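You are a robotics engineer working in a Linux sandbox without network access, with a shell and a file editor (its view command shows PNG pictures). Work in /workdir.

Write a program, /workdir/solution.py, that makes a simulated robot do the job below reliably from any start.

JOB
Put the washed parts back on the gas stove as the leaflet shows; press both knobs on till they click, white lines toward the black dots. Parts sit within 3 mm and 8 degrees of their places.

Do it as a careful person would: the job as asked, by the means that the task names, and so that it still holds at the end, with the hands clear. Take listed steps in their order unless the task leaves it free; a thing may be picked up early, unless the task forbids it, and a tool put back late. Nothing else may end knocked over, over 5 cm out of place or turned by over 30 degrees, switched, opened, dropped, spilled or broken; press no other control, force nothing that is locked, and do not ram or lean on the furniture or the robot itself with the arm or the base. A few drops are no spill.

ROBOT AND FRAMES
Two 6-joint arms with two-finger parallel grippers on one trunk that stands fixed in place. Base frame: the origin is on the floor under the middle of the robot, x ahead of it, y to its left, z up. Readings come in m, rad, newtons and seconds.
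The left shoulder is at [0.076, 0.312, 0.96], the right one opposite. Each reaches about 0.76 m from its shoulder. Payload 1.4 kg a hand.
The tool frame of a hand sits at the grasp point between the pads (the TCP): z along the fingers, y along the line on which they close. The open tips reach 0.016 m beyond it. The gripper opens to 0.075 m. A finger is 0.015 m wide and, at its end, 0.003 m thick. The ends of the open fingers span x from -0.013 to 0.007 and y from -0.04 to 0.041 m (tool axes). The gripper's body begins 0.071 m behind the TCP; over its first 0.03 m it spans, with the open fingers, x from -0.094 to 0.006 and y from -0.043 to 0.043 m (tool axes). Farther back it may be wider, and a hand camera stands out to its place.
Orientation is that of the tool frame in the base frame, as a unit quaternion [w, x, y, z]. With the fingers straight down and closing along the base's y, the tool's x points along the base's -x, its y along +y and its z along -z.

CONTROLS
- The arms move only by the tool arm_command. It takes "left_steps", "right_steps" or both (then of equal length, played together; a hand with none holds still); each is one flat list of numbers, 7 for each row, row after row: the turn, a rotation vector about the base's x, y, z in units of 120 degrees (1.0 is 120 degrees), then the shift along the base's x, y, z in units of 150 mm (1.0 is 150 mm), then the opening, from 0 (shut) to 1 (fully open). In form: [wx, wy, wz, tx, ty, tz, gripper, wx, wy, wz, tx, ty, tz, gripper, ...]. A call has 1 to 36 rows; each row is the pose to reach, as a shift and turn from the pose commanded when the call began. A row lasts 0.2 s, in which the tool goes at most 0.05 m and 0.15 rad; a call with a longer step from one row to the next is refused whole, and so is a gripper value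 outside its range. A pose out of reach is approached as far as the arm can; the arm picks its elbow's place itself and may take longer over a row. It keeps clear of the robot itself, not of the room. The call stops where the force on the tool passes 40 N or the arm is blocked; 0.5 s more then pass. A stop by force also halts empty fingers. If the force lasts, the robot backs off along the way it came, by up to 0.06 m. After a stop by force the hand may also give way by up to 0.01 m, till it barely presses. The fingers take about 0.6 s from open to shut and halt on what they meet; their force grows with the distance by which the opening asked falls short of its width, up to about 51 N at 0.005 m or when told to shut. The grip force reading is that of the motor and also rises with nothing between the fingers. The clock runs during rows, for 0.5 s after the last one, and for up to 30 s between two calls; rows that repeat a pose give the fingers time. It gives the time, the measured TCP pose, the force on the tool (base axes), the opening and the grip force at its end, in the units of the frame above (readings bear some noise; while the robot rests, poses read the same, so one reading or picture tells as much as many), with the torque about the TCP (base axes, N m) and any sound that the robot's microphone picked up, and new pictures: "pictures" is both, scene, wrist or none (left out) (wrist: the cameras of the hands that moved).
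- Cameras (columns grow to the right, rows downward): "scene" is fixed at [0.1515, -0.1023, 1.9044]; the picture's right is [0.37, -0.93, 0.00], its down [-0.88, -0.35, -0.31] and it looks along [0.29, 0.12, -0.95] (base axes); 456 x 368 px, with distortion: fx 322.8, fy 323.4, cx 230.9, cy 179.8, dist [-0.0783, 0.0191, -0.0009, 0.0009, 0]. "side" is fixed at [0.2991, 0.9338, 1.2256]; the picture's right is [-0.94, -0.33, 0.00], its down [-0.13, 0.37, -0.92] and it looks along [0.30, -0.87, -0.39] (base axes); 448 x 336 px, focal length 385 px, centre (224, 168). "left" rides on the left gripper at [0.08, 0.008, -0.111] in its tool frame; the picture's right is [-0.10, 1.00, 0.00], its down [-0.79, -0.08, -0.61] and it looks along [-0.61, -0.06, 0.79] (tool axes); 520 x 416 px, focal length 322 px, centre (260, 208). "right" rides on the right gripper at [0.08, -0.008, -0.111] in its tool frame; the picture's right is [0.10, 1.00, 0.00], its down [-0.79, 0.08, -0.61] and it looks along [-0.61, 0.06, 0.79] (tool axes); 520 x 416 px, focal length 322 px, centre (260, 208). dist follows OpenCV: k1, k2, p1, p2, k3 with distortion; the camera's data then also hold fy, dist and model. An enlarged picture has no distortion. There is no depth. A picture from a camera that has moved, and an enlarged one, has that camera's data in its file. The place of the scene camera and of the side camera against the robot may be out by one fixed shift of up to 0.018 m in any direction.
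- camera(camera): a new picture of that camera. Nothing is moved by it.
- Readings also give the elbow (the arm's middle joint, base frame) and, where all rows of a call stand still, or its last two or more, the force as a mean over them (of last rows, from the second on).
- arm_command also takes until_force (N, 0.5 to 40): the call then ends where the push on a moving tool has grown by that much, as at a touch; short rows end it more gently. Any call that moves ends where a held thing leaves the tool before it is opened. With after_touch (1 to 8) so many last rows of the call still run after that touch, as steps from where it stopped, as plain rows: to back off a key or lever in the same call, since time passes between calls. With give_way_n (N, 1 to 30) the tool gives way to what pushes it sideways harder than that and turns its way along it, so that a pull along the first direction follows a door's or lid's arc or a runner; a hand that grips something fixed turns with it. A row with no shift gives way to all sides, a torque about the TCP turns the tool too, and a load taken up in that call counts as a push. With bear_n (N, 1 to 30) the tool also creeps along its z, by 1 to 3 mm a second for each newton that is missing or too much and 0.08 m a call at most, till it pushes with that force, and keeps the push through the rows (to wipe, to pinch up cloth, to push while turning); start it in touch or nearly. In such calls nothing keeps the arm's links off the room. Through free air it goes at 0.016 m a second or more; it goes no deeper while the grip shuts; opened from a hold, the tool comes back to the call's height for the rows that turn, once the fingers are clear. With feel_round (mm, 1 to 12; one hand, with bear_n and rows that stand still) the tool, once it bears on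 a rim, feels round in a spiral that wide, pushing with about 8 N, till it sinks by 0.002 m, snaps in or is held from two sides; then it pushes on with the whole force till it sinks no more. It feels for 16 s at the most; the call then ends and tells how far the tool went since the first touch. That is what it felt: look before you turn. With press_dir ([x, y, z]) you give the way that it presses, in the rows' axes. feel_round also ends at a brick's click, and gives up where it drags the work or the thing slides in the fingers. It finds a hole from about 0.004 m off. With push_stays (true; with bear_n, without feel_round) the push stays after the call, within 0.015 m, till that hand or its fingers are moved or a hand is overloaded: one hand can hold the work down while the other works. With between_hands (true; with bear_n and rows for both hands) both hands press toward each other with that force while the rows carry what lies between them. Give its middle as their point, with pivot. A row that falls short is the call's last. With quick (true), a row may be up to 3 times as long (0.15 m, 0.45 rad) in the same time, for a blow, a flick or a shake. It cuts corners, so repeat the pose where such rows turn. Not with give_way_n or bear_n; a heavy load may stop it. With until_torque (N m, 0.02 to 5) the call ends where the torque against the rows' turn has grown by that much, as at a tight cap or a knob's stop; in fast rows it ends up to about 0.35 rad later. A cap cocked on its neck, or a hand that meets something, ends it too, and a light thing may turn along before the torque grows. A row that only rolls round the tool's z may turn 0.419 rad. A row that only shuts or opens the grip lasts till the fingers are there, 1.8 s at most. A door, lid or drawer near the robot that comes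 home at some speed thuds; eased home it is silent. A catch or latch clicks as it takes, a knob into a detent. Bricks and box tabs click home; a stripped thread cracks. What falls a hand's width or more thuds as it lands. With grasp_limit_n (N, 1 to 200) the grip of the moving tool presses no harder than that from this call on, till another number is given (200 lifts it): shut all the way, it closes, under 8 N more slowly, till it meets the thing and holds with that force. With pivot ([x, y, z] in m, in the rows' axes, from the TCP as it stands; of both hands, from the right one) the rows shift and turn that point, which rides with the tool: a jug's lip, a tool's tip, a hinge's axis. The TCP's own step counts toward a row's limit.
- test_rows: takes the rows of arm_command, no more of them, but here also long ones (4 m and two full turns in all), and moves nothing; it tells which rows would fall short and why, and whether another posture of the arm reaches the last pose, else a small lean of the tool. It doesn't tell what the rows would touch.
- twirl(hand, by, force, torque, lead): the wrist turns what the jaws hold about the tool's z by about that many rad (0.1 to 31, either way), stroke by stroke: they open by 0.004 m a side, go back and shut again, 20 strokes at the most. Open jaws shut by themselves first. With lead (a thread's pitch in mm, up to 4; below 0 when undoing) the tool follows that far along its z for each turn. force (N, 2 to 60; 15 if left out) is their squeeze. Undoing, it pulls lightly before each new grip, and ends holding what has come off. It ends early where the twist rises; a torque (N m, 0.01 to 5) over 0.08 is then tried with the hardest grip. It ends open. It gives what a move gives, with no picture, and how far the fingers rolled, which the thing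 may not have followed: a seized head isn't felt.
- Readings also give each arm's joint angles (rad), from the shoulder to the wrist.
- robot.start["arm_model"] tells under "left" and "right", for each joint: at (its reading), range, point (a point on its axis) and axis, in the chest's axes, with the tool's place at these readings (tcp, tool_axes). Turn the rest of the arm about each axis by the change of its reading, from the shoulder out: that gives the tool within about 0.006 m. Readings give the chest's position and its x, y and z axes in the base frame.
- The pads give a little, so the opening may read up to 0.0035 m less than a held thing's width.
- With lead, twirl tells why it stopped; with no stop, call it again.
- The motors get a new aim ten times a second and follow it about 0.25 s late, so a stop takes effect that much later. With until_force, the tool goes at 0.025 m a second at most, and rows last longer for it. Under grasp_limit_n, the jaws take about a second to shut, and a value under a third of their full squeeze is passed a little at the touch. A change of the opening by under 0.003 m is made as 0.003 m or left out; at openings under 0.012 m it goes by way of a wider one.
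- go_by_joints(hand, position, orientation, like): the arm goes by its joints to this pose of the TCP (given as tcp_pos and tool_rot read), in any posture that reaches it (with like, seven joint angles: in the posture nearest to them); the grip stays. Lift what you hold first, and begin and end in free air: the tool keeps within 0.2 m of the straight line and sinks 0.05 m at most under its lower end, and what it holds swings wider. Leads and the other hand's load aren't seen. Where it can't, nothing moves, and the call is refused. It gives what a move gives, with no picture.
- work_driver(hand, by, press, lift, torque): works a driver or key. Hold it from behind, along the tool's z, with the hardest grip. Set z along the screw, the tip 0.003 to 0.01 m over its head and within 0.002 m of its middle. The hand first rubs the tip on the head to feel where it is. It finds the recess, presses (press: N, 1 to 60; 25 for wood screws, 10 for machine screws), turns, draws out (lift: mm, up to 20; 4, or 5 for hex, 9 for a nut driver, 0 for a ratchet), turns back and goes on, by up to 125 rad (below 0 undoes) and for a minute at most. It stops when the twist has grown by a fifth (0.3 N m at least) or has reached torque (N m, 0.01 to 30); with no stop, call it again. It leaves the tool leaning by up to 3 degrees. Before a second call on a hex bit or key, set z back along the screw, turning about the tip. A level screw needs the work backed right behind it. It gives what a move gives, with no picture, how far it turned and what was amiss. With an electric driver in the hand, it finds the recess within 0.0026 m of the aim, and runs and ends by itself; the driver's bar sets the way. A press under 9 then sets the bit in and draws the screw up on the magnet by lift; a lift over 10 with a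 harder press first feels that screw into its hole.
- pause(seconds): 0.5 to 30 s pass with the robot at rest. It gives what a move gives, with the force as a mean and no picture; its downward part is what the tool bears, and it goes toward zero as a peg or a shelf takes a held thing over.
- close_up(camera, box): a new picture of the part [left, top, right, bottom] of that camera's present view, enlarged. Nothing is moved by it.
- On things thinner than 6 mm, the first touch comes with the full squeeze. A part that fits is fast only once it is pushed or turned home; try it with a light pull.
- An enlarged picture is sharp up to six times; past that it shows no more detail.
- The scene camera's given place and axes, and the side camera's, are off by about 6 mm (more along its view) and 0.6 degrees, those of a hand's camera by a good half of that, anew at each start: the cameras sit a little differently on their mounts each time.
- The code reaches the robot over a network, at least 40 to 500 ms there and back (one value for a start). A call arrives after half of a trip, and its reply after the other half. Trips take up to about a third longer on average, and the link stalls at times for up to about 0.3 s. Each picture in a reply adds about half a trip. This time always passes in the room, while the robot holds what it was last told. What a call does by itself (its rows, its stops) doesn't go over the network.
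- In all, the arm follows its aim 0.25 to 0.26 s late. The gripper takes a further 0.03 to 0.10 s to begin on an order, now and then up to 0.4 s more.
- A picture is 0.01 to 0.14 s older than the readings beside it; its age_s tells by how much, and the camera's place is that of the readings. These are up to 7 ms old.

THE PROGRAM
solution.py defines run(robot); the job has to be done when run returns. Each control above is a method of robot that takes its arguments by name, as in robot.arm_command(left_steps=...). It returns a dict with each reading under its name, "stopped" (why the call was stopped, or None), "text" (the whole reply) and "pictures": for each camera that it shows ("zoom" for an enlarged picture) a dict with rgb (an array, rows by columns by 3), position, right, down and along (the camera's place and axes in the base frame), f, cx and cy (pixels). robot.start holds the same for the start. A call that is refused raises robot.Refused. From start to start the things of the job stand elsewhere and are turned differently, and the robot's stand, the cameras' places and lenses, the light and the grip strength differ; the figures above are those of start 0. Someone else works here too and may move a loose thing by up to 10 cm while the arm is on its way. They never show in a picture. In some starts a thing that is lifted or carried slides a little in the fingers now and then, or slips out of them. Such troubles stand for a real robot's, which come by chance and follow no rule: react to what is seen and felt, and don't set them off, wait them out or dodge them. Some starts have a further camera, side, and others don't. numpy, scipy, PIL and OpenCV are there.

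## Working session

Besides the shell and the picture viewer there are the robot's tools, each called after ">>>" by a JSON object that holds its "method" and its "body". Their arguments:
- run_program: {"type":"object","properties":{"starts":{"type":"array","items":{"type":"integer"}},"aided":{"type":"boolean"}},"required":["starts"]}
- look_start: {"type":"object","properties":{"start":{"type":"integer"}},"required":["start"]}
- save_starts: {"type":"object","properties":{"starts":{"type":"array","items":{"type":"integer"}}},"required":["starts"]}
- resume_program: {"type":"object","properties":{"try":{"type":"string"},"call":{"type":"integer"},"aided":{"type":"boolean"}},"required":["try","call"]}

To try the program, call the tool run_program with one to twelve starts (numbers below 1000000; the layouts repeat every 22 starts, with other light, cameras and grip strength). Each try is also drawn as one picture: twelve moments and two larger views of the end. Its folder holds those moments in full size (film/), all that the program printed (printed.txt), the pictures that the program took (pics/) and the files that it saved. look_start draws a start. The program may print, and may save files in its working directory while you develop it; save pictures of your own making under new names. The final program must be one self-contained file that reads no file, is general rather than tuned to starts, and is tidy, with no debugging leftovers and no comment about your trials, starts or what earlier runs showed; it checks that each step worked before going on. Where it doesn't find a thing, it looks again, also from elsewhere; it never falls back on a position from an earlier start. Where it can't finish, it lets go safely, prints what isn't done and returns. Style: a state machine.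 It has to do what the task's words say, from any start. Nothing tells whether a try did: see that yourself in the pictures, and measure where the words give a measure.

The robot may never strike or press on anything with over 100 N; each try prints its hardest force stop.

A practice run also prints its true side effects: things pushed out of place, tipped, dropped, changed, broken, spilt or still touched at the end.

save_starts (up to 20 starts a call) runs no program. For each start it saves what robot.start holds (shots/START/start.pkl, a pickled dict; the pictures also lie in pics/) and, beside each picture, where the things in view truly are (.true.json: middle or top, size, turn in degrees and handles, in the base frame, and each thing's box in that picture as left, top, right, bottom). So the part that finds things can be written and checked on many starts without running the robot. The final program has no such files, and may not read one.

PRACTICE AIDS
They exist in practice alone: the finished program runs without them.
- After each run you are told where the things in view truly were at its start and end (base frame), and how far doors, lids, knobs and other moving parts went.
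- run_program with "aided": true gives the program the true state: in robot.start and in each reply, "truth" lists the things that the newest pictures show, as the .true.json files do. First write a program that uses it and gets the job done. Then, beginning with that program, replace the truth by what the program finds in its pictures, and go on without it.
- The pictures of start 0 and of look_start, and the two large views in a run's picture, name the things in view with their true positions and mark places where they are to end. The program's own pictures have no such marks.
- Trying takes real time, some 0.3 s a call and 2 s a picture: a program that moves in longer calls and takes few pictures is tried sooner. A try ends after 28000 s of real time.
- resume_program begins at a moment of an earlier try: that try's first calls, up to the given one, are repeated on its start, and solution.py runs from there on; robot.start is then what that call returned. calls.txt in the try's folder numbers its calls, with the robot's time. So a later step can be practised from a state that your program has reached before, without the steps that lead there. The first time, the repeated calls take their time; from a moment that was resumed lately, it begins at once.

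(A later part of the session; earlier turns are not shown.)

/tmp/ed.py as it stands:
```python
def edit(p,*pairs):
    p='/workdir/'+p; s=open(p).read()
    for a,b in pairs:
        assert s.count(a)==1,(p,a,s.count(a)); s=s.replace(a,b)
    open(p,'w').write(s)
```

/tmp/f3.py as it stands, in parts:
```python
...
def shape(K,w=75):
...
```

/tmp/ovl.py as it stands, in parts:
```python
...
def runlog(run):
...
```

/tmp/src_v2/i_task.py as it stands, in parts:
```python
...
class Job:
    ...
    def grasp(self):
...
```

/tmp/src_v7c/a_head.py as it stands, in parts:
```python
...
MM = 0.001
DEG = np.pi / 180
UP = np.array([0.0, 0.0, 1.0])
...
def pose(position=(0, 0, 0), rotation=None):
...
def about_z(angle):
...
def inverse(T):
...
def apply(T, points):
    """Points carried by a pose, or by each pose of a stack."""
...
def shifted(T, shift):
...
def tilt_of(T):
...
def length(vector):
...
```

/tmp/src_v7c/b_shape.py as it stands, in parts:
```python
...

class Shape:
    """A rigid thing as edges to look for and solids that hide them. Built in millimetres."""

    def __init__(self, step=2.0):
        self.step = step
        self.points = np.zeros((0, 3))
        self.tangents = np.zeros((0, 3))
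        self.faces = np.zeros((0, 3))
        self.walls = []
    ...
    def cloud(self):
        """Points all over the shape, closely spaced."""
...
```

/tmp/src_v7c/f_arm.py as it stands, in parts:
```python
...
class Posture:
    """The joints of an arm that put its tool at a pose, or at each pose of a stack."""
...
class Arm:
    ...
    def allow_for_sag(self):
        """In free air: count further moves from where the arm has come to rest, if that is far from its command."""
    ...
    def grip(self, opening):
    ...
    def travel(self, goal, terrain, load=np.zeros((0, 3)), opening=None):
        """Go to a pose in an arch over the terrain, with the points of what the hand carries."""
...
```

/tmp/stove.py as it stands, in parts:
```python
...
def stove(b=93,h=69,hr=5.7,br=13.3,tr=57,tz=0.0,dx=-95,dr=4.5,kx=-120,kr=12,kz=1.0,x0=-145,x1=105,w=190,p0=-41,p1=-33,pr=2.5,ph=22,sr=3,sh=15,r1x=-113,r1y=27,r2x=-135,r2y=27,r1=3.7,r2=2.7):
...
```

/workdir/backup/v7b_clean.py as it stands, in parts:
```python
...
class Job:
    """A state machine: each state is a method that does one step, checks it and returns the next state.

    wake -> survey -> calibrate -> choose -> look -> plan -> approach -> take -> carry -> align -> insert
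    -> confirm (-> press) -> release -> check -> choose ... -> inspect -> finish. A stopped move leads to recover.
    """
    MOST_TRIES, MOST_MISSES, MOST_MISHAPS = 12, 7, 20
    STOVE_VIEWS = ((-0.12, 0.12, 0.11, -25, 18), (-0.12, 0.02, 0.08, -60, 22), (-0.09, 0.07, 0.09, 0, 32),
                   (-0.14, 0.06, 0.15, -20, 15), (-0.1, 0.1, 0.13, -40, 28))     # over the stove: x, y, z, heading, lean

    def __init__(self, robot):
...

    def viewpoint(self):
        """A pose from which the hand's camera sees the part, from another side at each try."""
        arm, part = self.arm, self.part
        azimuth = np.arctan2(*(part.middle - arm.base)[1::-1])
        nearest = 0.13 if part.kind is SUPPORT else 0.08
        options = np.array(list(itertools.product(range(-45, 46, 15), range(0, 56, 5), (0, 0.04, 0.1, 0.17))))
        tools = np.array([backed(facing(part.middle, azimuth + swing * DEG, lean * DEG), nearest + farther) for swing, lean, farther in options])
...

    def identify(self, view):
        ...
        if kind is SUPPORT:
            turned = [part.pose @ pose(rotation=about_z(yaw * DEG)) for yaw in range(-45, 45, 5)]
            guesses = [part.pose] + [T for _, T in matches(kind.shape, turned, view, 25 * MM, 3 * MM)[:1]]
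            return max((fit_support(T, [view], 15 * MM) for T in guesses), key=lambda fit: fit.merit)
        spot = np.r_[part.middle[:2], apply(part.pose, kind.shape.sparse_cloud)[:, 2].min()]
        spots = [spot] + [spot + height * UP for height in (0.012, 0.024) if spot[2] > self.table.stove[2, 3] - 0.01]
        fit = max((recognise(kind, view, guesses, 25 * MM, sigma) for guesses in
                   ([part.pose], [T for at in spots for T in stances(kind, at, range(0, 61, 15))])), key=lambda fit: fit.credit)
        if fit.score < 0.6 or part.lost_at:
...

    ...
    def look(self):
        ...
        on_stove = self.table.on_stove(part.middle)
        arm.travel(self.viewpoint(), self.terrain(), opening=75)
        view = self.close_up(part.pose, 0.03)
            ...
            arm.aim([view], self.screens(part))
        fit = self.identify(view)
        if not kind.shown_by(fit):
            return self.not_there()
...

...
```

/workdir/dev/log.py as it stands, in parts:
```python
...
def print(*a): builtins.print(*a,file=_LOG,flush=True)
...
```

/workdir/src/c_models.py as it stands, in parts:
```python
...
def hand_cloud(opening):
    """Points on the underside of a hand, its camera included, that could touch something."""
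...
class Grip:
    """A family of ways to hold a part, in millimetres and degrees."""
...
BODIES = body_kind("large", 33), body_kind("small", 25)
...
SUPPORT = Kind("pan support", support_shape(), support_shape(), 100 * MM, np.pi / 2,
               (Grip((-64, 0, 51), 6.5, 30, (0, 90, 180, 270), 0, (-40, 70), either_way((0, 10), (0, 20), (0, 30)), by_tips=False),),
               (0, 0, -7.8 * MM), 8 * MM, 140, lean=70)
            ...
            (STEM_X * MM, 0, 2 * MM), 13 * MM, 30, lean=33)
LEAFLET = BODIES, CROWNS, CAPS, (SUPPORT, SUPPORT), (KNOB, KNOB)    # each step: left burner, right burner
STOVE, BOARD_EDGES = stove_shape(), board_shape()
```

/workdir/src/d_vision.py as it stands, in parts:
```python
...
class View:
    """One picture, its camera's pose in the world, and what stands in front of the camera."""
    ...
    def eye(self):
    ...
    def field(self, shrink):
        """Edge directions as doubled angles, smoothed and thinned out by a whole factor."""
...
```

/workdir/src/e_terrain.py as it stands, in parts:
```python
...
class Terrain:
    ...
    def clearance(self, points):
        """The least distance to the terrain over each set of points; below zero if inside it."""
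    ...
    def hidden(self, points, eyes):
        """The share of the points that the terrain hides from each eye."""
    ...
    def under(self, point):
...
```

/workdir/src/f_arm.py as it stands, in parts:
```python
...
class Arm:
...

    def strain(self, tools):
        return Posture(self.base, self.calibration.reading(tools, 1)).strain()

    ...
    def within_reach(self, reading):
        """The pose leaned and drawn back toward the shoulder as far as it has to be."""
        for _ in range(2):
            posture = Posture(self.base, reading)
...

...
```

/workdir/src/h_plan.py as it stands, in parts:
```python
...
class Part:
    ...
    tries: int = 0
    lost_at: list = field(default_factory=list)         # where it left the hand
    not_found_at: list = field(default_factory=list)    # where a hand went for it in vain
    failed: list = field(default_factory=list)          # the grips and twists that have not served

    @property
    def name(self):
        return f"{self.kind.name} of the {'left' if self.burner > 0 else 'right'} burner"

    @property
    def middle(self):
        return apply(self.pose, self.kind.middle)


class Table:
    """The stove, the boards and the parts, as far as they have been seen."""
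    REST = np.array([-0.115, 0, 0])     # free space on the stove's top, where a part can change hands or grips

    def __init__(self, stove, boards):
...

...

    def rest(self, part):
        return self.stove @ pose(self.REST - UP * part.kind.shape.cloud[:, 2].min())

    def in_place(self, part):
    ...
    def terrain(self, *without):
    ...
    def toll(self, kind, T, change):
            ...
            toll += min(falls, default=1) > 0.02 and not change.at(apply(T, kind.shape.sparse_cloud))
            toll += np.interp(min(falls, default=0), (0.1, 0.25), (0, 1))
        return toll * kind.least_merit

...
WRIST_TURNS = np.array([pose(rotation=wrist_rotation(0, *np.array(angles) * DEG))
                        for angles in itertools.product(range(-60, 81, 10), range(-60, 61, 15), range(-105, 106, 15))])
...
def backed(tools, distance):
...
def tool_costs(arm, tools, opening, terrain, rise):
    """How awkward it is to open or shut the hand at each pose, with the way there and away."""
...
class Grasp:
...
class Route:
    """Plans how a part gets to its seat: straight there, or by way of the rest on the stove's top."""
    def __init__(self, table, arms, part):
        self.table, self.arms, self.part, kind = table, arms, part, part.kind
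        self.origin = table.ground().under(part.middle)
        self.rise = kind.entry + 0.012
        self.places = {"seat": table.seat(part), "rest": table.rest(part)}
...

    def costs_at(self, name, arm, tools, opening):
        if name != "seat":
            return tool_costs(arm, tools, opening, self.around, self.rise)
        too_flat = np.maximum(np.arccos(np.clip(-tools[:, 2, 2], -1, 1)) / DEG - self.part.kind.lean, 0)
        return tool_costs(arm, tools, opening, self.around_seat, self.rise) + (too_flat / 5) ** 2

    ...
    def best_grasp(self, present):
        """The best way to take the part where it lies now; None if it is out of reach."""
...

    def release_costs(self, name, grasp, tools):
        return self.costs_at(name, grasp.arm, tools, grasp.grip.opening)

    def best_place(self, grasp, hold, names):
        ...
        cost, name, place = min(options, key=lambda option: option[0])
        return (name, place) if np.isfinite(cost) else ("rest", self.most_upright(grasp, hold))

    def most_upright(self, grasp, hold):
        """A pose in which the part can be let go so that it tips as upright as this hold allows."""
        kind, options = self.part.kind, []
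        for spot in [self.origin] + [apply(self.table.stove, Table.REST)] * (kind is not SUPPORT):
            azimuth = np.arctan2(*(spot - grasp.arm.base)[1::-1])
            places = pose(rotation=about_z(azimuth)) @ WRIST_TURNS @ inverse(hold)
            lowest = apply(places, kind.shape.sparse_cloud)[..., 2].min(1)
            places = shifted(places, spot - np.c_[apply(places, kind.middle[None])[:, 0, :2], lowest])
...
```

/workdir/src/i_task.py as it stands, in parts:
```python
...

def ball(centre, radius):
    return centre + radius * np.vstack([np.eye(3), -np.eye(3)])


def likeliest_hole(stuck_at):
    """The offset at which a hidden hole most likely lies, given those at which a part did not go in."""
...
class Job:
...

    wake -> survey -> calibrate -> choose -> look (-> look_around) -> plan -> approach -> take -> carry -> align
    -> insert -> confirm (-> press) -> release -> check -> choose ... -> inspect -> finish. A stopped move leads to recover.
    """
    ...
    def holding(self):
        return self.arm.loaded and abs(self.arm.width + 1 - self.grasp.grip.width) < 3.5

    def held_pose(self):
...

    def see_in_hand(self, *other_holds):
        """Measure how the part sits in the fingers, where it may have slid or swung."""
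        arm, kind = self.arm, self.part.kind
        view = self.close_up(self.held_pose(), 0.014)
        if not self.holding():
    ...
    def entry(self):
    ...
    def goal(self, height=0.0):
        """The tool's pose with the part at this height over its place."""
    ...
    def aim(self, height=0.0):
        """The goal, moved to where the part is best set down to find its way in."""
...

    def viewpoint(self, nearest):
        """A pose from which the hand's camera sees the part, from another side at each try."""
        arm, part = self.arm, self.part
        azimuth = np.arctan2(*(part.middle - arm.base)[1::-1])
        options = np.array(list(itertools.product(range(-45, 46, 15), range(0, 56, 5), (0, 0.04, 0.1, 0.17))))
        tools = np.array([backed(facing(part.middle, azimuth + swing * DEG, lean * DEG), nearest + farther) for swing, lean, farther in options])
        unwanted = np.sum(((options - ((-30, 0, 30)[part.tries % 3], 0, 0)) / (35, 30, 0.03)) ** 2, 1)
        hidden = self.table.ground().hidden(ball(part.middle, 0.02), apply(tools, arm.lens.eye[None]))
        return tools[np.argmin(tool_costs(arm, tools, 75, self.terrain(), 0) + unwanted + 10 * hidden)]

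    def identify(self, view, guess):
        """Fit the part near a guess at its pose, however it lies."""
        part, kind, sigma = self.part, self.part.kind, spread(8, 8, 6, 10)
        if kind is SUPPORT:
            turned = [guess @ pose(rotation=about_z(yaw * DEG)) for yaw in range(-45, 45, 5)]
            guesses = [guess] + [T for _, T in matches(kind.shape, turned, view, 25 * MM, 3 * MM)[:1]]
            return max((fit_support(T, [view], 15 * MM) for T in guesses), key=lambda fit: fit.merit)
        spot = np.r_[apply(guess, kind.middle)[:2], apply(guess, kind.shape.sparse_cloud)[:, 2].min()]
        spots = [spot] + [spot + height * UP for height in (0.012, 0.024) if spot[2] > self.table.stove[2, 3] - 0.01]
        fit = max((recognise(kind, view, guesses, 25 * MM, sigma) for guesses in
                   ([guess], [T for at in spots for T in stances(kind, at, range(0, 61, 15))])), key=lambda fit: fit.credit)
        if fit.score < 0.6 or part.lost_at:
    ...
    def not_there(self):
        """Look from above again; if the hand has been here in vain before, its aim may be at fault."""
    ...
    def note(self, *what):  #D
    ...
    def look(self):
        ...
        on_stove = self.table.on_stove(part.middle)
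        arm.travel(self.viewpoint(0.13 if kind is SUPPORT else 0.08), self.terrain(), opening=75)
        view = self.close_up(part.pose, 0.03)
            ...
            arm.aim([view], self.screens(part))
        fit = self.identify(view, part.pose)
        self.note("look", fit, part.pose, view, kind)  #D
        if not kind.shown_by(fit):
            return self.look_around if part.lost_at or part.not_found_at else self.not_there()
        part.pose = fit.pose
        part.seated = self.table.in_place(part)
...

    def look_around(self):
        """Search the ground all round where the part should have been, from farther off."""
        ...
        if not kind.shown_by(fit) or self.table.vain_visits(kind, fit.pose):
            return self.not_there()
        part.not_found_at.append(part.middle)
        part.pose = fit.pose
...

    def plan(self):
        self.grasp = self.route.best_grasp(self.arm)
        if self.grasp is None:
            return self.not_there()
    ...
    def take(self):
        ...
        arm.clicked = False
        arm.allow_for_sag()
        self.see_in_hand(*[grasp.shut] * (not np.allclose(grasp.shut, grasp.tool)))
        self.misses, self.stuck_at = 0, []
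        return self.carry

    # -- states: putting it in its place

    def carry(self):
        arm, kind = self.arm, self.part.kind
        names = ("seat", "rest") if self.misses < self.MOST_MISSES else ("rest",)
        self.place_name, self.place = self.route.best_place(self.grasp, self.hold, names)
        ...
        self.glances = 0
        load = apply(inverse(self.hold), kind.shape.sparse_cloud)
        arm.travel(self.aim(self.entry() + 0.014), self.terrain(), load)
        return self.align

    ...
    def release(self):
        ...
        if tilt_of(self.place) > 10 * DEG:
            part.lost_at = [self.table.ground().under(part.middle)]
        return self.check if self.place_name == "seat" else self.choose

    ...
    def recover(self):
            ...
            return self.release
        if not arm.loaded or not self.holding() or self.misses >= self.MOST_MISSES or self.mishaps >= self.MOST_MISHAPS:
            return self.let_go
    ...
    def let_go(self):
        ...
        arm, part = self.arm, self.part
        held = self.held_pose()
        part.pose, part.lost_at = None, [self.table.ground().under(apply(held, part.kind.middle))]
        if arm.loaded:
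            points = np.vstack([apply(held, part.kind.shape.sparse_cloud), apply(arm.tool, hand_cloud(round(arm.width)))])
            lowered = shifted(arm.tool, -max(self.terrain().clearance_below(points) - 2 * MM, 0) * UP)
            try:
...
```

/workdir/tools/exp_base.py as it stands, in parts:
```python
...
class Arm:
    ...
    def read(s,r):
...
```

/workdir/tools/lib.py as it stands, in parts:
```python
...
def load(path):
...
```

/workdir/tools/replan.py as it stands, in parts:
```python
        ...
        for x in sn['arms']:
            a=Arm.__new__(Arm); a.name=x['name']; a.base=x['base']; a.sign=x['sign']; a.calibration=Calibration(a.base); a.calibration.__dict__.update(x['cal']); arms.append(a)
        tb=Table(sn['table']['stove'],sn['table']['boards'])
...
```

```bash
cd /workdir; python - <<'E'
import pickle,glob,re,collections
C=pickle.load(open('runs/025_start8/calls.pkl','rb')); print([l for l in C[341]['reply']['text'].split('\n') if not l.startswith(('left','right','t:','chest'))], C[341]['reply']['stopped'], [k for k in C[341]['reply'] if not k.startswith(('left','right'))])
cnt=collections.Counter(); ex={}
for d in sorted(glob.glob('runs/02[0345]_start*')):
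    for i,c in enumerate(pickle.load(open(d+'/calls.pkl','rb'))):
        if c and c['name']=='arm_command':
            for l in c['reply']['text'].split('\n'):
                if not l.startswith(('left','right','t:','chest','stops so')) and l.strip():
                    k=re.sub(r'[-\d.]+','N',l)[:110]; cnt[k]+=1; ex.setdefault(k,[]).append(f'{d[5:]}#{i+1}')
for k,n in cnt.most_common(): print(n,k,ex[k][:6])
E
```

```text
[] None ['stopped', 'text', 't', 'chest position', 'chest axes', 'truth']
81 heard: snap ['020_start22#393', '020_start22#433', '020_start36#503', '020_start36#548', '020_start39#471', '020_start39#512']
11 stopped in row N (right hand): the held thing left the tool; the commanded pose is now the measured one ['020_start36#295', '023_start53#99', '023_start53#487', '023_start55#163', '024_start12#381', '024_start12#522']
4 stopped in row N (left hand): the held thing left the tool; the commanded pose is now the measured one ['020_start36#368', '024_start3#347', '025_start0#77', '025_start0#399']
```

```bash
cd /workdir; cat > /tmp/s15.py <<'E'
exec(open('/workdir/tools/dev.py').read())
rows=[]
for d in sorted(glob.glob('runs/02[0345]_start*')):
    C=pickle.load(open(d+'/calls.pkl','rb')); last=None
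    for i,c in enumerate(C):
        r=c['reply']
        if c['name']=='arm_command' and last and not r['stopped']:
            a='left' if 'left_steps' in c['kw'] else 'right'; R=np.array(c['kw'][a+'_steps']).reshape(-1,7); p0=np.array(last[a+'_tcp_pos']); base=np.array([0.06,0.3 if a=='left' else -0.3,0])
            P=p0+R[:,3:6]*0.15; e=length(P[-1]-r[a+'_tcp_pos']); rad=np.linalg.norm((P-base)[:,:2],axis=1).min()
            rows.append((e,rad,d[5:],i+1,a,P[-1].round(3)))
        if 'left_tcp_pos' in r: last=r
for r in sorted(rows,key=lambda r:-r[0])[:10]: print('%.3f rad %.3f'%r[:2],*r[2:])
print(); print([('%.3f'%r[1],'%.3f'%r[0]) for r in sorted(rows,key=lambda r:r[1])[:16]]); print(sum(r[1]<0.2 for r in rows),len(rows))
E
python /tmp/s15.py
```

```text
0.677 rad 0.095 024_start1 189 left [ 0.372 -0.204  0.846]
0.571 rad 0.097 024_start1 174 left [ 0.346 -0.116  0.863]
0.434 rad 0.138 025_start8 346 right [0.368 0.055 0.887]
0.285 rad 0.128 025_start8 342 right [ 0.298 -0.083  0.868]
0.178 rad 0.132 020_start39 217 right [ 0.123 -0.468  0.971]
0.174 rad 0.118 023_start52 149 right [ 0.12  -0.494  0.979]
0.173 rad 0.137 025_start8 343 right [ 0.254 -0.182  0.894]
0.118 rad 0.103 024_start1 175 left [0.174 0.296 0.934]
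0.077 rad 0.132 020_start39 216 right [ 0.168 -0.378  0.95 ]
0.040 rad 0.115 023_start52 148 right [ 0.159 -0.367  0.957]

[('0.095', '0.677'), ('0.097', '0.571'), ('0.103', '0.002'), ('0.103', '0.118'), ('0.104', '0.001'), ('0.105', '0.005'), ('0.110', '0.030'), ('0.115', '0.040'), ('0.115', '0.002'), ('0.118', '0.174'), ('0.118', '0.003'), ('0.119', '0.003'), ('0.124', '0.003'), ('0.128', '0.285'), ('0.128', '0.003'), ('0.128', '0.004')]
762 14852
```

```bash
cd /workdir; cp -r src /tmp/src_v8a; python - <<'E'
exec(open('/tmp/ed.py').read())
edit('src/f_arm.py',
('''        """The pose leaned and drawn back toward the shoulder as far as it has to be."""
''','''        """The pose kept off the shoulder, and leaned and drawn back toward it, as far as it has to be."""
        away = (reading[:3, 3] - self.base) * (1, 1, 0)
        reading = shifted(reading, away * max(0.21 / length(away) - 1, 0))
'''))
s=open('src/i_task.py').read(); a=s.index('    def look_around(self):'); b=s.index('    def plan(self):'); open('src/i_task.py','w').write(s[:a]+s[b:])
edit('src/i_task.py',
('''    def viewpoint(self, nearest):
''','''    def viewpoint(self):
'''),
('''        options = np.array(list(itertools.product(range(-45, 46, 15)''','''        nearest = 0.13 if part.kind is SUPPORT else 0.08
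        options = np.array(list(itertools.product(range(-45, 46, 15)'''),
('''self.viewpoint(0.13 if kind is SUPPORT else 0.08)''','self.viewpoint()'),
('''        hidden = self.table.ground().hidden(ball(part.middle, 0.02), apply(tools, arm.lens.eye[None]))
        return tools[np.argmin(tool_costs(arm, tools, 75, self.terrain(), 0) + unwanted + 10 * hidden)]

    def identify(self, view, guess):
        """Fit the part near a guess at its pose, however it lies."""
''','''        return tools[np.argmin(tool_costs(arm, tools, 75, self.terrain(), 0) + unwanted + 10 * self.route.hidden(arm, tools))]

    def identify(self, view):
        """Fit the part near where it is thought to be, however it lies."""
'''),
('''            turned = [guess @ pose(rotation=about_z(yaw * DEG)) for yaw in range(-45, 45, 5)]
            guesses = [guess] + [T''','''            turned = [part.pose @ pose(rotation=about_z(yaw * DEG)) for yaw in range(-45, 45, 5)]
            guesses = [part.pose] + [T'''),
('''        spot = np.r_[apply(guess, kind.middle)[:2], apply(guess, kind.shape.sparse_cloud)[:, 2].min()]
''','''        spot = np.r_[part.middle[:2], apply(part.pose, kind.shape.sparse_cloud)[:, 2].min()]
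'''),
('''                   ([guess], [T for at''','''                   ([part.pose], [T for at'''),
('''        fit = self.identify(view, part.pose)
        self.note("look", fit''','''        fit = self.identify(view)
        self.note("look", fit'''),
('''            return self.look_around if part.lost_at or part.not_found_at else self.not_there()
''','''            return self.not_there()
'''),
('''        fit = self.identify(view, part.pose)
''','''        fit = self.identify(view)
'''),
('''    wake -> survey -> calibrate -> choose -> look (-> look_around) -> plan -> approach -> take -> carry -> align
    -> insert -> confirm''','''    wake -> survey -> calibrate -> choose -> look -> plan -> approach -> take -> carry -> align -> insert
    -> confirm'''),
# the pinch
('''        return self.arm.loaded and abs(self.arm.width + 1 - self.grasp.grip.width) < 3.5
''','''        return self.arm.loaded and (self.grasp.grip is PINCH or abs(self.arm.width + 1 - self.grasp.grip.width) < 3.5)
'''),
('''        self.grasp = self.route.best_grasp(self.arm)
''','''        self.grasp = self.route.best_grasp(self.arm) or self.route.pinch(self.arm)
'''),
('''        arm.allow_for_sag()
        self.see_in_hand(*[grasp.shut]''','''        arm.allow_for_sag()
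        if grasp.grip is PINCH:
            return self.lay_aside
        self.see_in_hand(*[grasp.shut]'''),
('''    # -- states: putting it in its place
''','''    def lay_aside(self):
        """Take a part that could only be pinched to the rest, where there is room for a proper grip."""
        self.place = self.route.most_upright(self.grasp, self.hold, [self.table.rest_spot])
        if self.place is not None:
            self.arm.travel(self.goal(0.02), self.terrain(), self.load())
        return self.let_go

    # -- states: putting it in its place
'''),
('''        arm, kind = self.arm, self.part.kind
        names = ("seat", "rest") if''','''        names = ("seat", "rest") if'''),
('''        load = apply(inverse(self.hold), kind.shape.sparse_cloud)
        arm.travel(self.aim(self.entry() + 0.014), self.terrain(), load)
''','''        self.arm.travel(self.aim(self.entry() + 0.014), self.terrain(), self.load())
'''),
('''    def see_in_hand(self''','''    def load(self):
        return apply(inverse(self.hold), self.part.kind.shape.sparse_cloud)

    def see_in_hand(self'''),
('''        if not arm.loaded or not self.holding() or self.misses''','''        if not self.holding() or self.grasp.grip is PINCH or self.misses'''),
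('''        held = self.held_pose()
        part.pose, part.lost_at = None, [self.table.ground().under(apply(held, part.kind.middle))]
        if arm.loaded:
            points = np.vstack([apply(held, part.kind.shape.sparse_cloud), apply(arm.tool, hand_cloud(round(arm.width)))])
''','''        part.pose, part.lost_at = None, self.table.spots_round(apply(self.held_pose(), part.kind.middle))
        if arm.loaded:
            points = apply(arm.tool, np.vstack([self.load(), hand_cloud(round(arm.width))]))
'''),
('''            part.lost_at = [self.table.ground().under(part.middle)]
''','''            part.lost_at = self.table.spots_round(part.middle)
'''))
edit('src/c_models.py',
('''LEAFLET = BODIES''','''PINCH = Grip((0, 0, 0), 0, 75)      # the jaws round a part's middle, whichever way it lies
LEAFLET = BODIES'''))
edit('src/h_plan.py',
('''    lost_at: list = field(default_factory=list)         # where it left the hand
''','''    lost_at: list = field(default_factory=list)         # where it may have landed when it left the hand
'''),
('''    REST = np.array([-0.115, 0, 0])     # free space on the stove's top, where a part can change hands or grips
''',''),
('''    def rest(self, part):
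        return self.stove @ pose(self.REST - UP * part.kind.shape.cloud[:, 2].min())
''','''    @property
    def rest_spot(self):
        """Free space on the stove's top, where a part can change hands or grips."""
        return apply(self.stove, (-0.115, 0, 0))

    def rest(self, part):
        return pose(self.rest_spot - UP * part.kind.shape.cloud[:, 2].min(), self.stove[:3, :3])

    def spots_round(self, point):
        """The ground under a point and on a ring round it."""
        ground = self.ground()
        return [ground.under(point + offset) for offset in (0, *(about_z(k * 60 * DEG) @ (0.05, 0, 0) for k in range(6)))]
'''),
('''(0.1, 0.25), (0, 1))''','''(0.05, 0.2), (0, 1))'''),
('''        self.origin = table.ground().under(part.middle)
''','''        self.ground = table.ground()
        self.origin = self.ground.under(part.middle)
'''),
('''    def costs_at(self, name, arm, tools, opening):
        if name != "seat":
            return tool_costs(arm, tools, opening, self.around, self.rise)
''','''    def hidden(self, arm, tools):
        """How much of the part the ground hides from the hand's camera at each pose."""
        return self.ground.hidden(ball(self.part.middle, 0.012), apply(tools, arm.lens.eye[None]))

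    def costs_at(self, name, arm, tools, opening):
        if name == "origin":
            return np.where(self.hidden(arm, backed(tools, 0.033)) < 0.6, tool_costs(arm, tools, opening, self.around, self.rise), np.inf)
        if name == "rest":
            return tool_costs(arm, tools, opening, self.around, self.rise)
'''),
('''    def release_costs(self''','''    def pinch(self, arm):
        """A way to get hold of a part that is hemmed in so that no grip fits; None if there is none."""
        part = self.part
        points = apply(part.pose, part.kind.shape.sparse_cloud) - part.middle
        opening = min(75, 2 * np.linalg.norm(points, axis=1).max() / MM + 8)
        tools = backed(pose(part.middle, about_z(arm.bearing(part.middle))) @ WRIST_TURNS, 0.01)
        jaws = tools[:, :3, 1]
        costs = self.costs_at("origin", arm, tools, opening) + (jaws[:, 2] / 0.15) ** 2 + tools[:, 2, 2]
        costs[abs(jaws @ points.T).max(1) > (opening / 2 - 3) * MM] = np.inf
        tool = inverse(part.pose) @ tools[np.argmin(costs)]
        return Grasp(arm, PINCH, (0, 0), opening, tool, tool, costs.min()) if np.isfinite(costs.min()) else None

    def release_costs(self'''),
('''        return self.costs_at(name, grasp.arm, tools, grasp.grip.opening)
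''','''        return self.costs_at(name, grasp.arm, tools, min(grasp.opening, grasp.grip.opening))
'''),
('''        return (name, place) if np.isfinite(cost) else ("rest", self.most_upright(grasp, hold))

    def most_upright(self, grasp, hold):
        """A pose in which the part can be let go so that it tips as upright as this hold allows."""
        kind, options = self.part.kind, []
        for spot in [self.origin] + [apply(self.table.stove, Table.REST)] * (kind is not SUPPORT):
            azimuth = np.arctan2(*(spot - grasp.arm.base)[1::-1])
            places = pose(rotation=about_z(azimuth)) @ WRIST_TURNS @ inverse(hold)
''','''        spots = [self.origin] + [self.table.rest_spot] * (self.part.kind is not SUPPORT)
        return (name, place) if np.isfinite(cost) else ("rest", self.most_upright(grasp, hold, spots))

    def most_upright(self, grasp, hold, spots):
        """A pose at one of the spots in which the part can be let go so that it tips as upright as this hold allows."""
        kind, options = self.part.kind, []
        for spot in spots:
            places = pose(rotation=about_z(grasp.arm.bearing(spot))) @ WRIST_TURNS @ inverse(hold)
'''))
edit('src/f_arm.py',
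('''    def strain(self, tools):
        return Posture(self.base, self.calibration''','''    def bearing(self, point):
        return np.arctan2(*(point - self.base)[1::-1])

    def strain(self, tools):
        return Posture(self.base, self.calibration'''))
edit('src/i_task.py',
('''        azimuth = np.arctan2(*(part.middle - arm.base)[1::-1])
''','''        azimuth = arm.bearing(part.middle)
'''),
('''def ball(centre, radius):
    return centre + radius * np.vstack([np.eye(3), -np.eye(3)])


''',''))
edit('src/b_shape.py',
('''class Shape:''','''def ball(centre, radius):
    return centre + radius * np.vstack([np.eye(3), -np.eye(3)])


class Shape:'''))
E
cat >> /tmp/pl.py <<'E'
_world=world
def world(run,n,state='plan'):
    tb,arms,p=_world(run,n,state); L,sn=runlog(run)
    for a,x in zip(arms,sn[-1]['arms']): a.lens=View.__new__(View); a.lens.camera=x['lens'][0]
    return tb,arms,p
E
sed -i "s/a.calibration.__dict__.update(x\['cal'\]); arms.append(a)/a.calibration.__dict__.update(x['cal']); a.lens=View.__new__(View); a.lens.camera=x['lens'][0]; arms.append(a)/" tools/replan.py
cat > /tmp/s16.py <<'E'
exec(open('/tmp/pl.py').read())
for run,n,k in (('025_start2',539,0),('025_start3',583,1),('025_start3',613,1),('025_start5',806,0),('025_start5',893,0),('024_start3',718,1)):
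    tb,arms,p=world(run,n,'plan'); t=time.time(); r=Route(tb,arms,p); g=r.best_grasp(None); t=time.time()-t
    print(run,n,apply(inverse(tb.stove),p.middle).round(3),'axis',p.pose[:3,2].round(2),'grasp',g and (p.kind.grips.index(g.grip),round(g.cost,1)),round(t,1),'s')
    g=r.pinch(arms[k])
    if g:
        W=p.pose@g.tool; pl=r.most_upright(g,g.tool,[tb.rest_spot])
        print('   pinch',round(g.cost,1),'open',round(g.opening),'z',W[:3,2].round(2),'y',W[:3,1].round(2),'room',(r.around.clearance(apply(W,hand_cloud(round(g.opening))))/MM).round(1),'rest tilt',None if pl is None else round(tilt_of(pl)/DEG),(pl@g.tool)[:3,2].round(2))
    else: print('   no pinch')
E
python /tmp/s16.py
```

```text
025_start2 539 [-0.084  0.199 -0.058] axis [-0.   -0.76 -0.65] grasp (4, np.float64(26.2)) 1.3 s
   no pinch
025_start3 583 [-0.143 -0.21  -0.058] axis [ 0.7   0.32 -0.64] grasp None 1.1 s
   pinch 0.4 open 51 z [-0.    0.26 -0.97] y [ 1.    0.01 -0.  ] room 1.0 rest tilt 87 [ 0.98 -0.09 -0.15]
025_start3 613 [-0.142 -0.208 -0.059] axis [ 0.72  0.29 -0.63] grasp None 1.1 s
   pinch 0.2 open 51 z [-0.    0.26 -0.97] y [1.   0.01 0.  ] room 1.5 rest tilt 84 [ 0.98 -0.09 -0.15]
025_start5 806 [-0.134  0.21  -0.053] axis [-0.72  0.66 -0.2 ] grasp None 1.2 s
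   pinch -0.6 open 51 z [ 0.08 -0.58 -0.81] y [1.   0.05 0.06] room 5.0 rest tilt 43 [ 0.19 -0.51 -0.84]
025_start5 893 [-0.133  0.211 -0.053] axis [-0.71  0.67 -0.2 ] grasp None 1.2 s
   pinch -0.4 open 51 z [-0.05 -0.75 -0.66] y [ 1.   -0.04 -0.04] room 5.0 rest tilt 39 [ 0.19 -0.51 -0.84]
024_start3 718 [-0.179 -0.211 -0.053] axis [-0.88 -0.42 -0.23] grasp (2, np.float64(18.4)) 0.8 s
   pinch 0.9 open 51 z [-0.   -0.26 -0.97] y [ 1.   -0.01  0.  ] room 0.4 rest tilt 45 [ 0.97  0.17 -0.17]
```

```bash
cd /workdir && ls && wc -l src/*.py && cat build.sh && cat dev/log.py
```

```text
__pycache__
backup
build.sh
dev
pics
runs
shots
solution.py
src
start0
tools
view
   102 src/a_head.py
   134 src/b_shape.py
   224 src/c_models.py
   213 src/d_vision.py
    65 src/e_terrain.py
   335 src/f_arm.py
   291 src/g_find.py
   307 src/h_plan.py
   502 src/i_task.py
  2173 total
#!/bin/bash
# usage: build.sh [dev files...]   (no dev files: the clean final program, with the #D lines stripped)
cd /workdir
if [ $# -gt 0 ]; then cat src/*.py "$@" > solution.py; else cat src/*.py | grep -v '  #D$' > solution.py; fi
python -m py_compile solution.py && wc -l solution.py

import base64, zlib, builtins, traceback
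_LOG=open('log.txt','w')
def print(*a): builtins.print(*a,file=_LOG,flush=True)
_U=spread(1,1,1,1)
def _fmt(v,n=1): return '['+' '.join(f'{x:.{n}f}' for x in v)+']'
class Dev(Job):
    stop_after=None
    def note(s,what,fit=None,ref=None,view=None,kind=None):
        n=len(s.robot.calls); txt=f'  #{n} {what}'
        if fit is not None:
            if fit.score: txt+=f' s{fit.score:.2f} m{fit.merit:.0f}'
            if ref is not None: txt+=' '+_fmt(difference(fit.pose,ref)/_U)
            if kind is not None: txt+=f' tilt{tilt_of(fit.pose)/DEG:.0f}'
        print(txt)
        if view is not None:
            s.shots.append(dict(n=n,what=what,jpg=cv2.imencode('.png',view.rgb)[1],focal=view.focal,centre=view.centre,camera=view.camera,reported=view.reported,
              kind=kind.name if kind else None,pose=None if fit is None else fit.pose,ref=ref,tool=s.arm.tool,width=s.arm.width,stove=s.table.stove,hold=s.hold,part=s.table.parts.index(s.part) if s.part else -1,
              others=[p.pose for p in s.table.parts]))
    def overview(s):
        v=Job.overview(s); s.overviews.append(dict(n=len(s.robot.calls),png=cv2.imencode('.png',np.clip(v.rgb,0,255).round().astype(np.uint8))[1],camera=v.camera,focal=v.focal,centre=v.centre)); return v
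    def snapshot(s,state):
        idx=lambda l,x: None if x is None or x not in l else list(l).index(x)
        t=s.table; g=s.grasp
        return dict(state=state.__name__,n=len(s.robot.calls),
          arms=[{k:v for k,v in a.__dict__.items() if k not in('robot','reply','lens','calibration')}|dict(cal=dict(a.calibration.__dict__),lens=(a.lens.camera,a.lens.focal,a.lens.centre,a.lens.size)) for a in s.arms],
          parked=[a in s.parked for a in s.arms],calibrated=[a in s.calibrated for a in s.arms],
          table=t and dict(stove=t.stove,boards=t.boards,first_seen=[(k.name,T) for k,T in t.first_seen],parts=[{k:v for k,v in p.__dict__.items() if k not in('kind','failed')} for p in t.parts]),
          part=t and idx(t.parts,s.part),arm=idx(s.arms,s.arm),
          grasp=g and s.part and g.grip in s.part.kind.grips and dict(g.__dict__,arm=idx(s.arms,g.arm),grip=idx(s.part.kind.grips,g.grip)),
          origin=s.route and s.route.origin,
          rest={k:v for k,v in s.__dict__.items() if k not in('robot','arms','parked','calibrated','table','part','arm','grasp','route','shots','snaps','overviews') and not callable(v)})
    def restore(s,robot,d):
        s.robot=robot; s.arms=[]
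        for x in d['arms']:
            a=Arm.__new__(Arm); x=dict(x); cal=x.pop('cal'); lens=x.pop('lens'); a.__dict__.update(x); a.robot=robot; a.reply=robot.start
            a.calibration=Calibration(a.base); a.calibration.__dict__.update(cal); a.lens=View.__new__(View); a.lens.camera,a.lens.focal,a.lens.centre,a.lens.size=lens; s.arms.append(a)
        s.parked={a for a,p in zip(s.arms,d['parked']) if p}; s.calibrated={a for a,p in zip(s.arms,d['calibrated']) if p}
        s.table=Table(d['table']['stove'],d['table']['boards']); s.table.first_seen=[(next(k for st in LEAFLET for k in st if k.name==n),T) for n,T in d['table']['first_seen']]
        if d.get('first'): s.table.first_view=overview_view(d['first'])
        for p,x in zip(s.table.parts,d['table']['parts']): p.__dict__.update(x)
        s.part=None if d['part'] is None else s.table.parts[d['part']]; s.arm=None if d['arm'] is None else s.arms[d['arm']]
        g=d['grasp']; s.grasp=Grasp(**dict(g,arm=s.arms[g['arm']],grip=s.part.kind.grips[g['grip']])) if g else None
        s.__dict__.update(d['rest']); s.route=None
        if s.part:
            was=s.part.pose
            if was is None: s.part.pose=pose(d['origin'])
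            s.route=Route(s.table,s.arms,s.part); s.part.pose=was
        robot.calls+=[None]*d['n']
        return getattr(s,d['state'])
    def go(s,state):
        s.shots=[]; s.snaps=[]; s.overviews=[]; events=[]
        try:
            while state:
                s.snaps.append(pickle.dumps(s.snapshot(state)))
                t=next((c['reply']['t'] for c in s.robot.calls[::-1] if c and 't' in c['reply']),0)
                name=state.__name__
                if name=='look': print('==',s.part.name,s.arm.name,f't{t:.0f}')
                extra=''
                if name in('approach','carry','align'):
                    H=s.grasp.tool if name=='approach' else s.hold
                    extra=f' g{s.part.kind.grips.index(s.grasp.grip)} lean{np.arccos(-H[2,2])/DEG:.0f} w{s.arm.width:.1f} F{_fmt(s.arm.force,0)} '+(f'c{s.grasp.cost:.1f} tw{length(difference(s.grasp.tool,s.grasp.shut)[3:])/DEG:.0f}' if name=='approach' else s.place_name if name=='align' else '')
                if name in('retry','recover','let_go','start_afresh') or name=='survey' and s.table: events.append(f"{name[:3]}{s.table.parts.index(s.part) if s.part else ''}")
                print(f'#{len(s.robot.calls)} {name}{extra}')
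                state=s.step(state)
                if state and s.stop_after and s.stop_after(state): break
        except Exception: print(traceback.format_exc()); builtins.print(traceback.format_exc()[-600:])
        finally:
            if s.table: builtins.print('seated',''.join('X' if p.seated else '.' for p in s.table.parts),'tries',''.join('%x'%p.tries for p in s.table.parts),*events[:25])
            s.robot.dump(); pickle.dump(dict(shots=s.shots,snaps=s.snaps,overviews=s.overviews),open('log.pkl','wb'))
def overview_view(o):
    v=View.__new__(View); v.rgb=cv2.imdecode(o['png'],1).astype(np.float32); v.focal=o['focal']; v.centre=o['centre']; v.camera=v.reported=o['camera']
    v.size=np.array(v.rgb.shape[1::-1]); v._slopes={}; v._fields={}; v.screens=[]; return v
RESUME=None
def run(robot):
    robot=Spy(robot)
    if RESUME:
        job=Dev.__new__(Dev); job.go(job.restore(robot,pickle.loads(zlib.decompress(base64.b64decode(RESUME)))))
    else:
        job=Dev(robot); job.go(job.wake)
```

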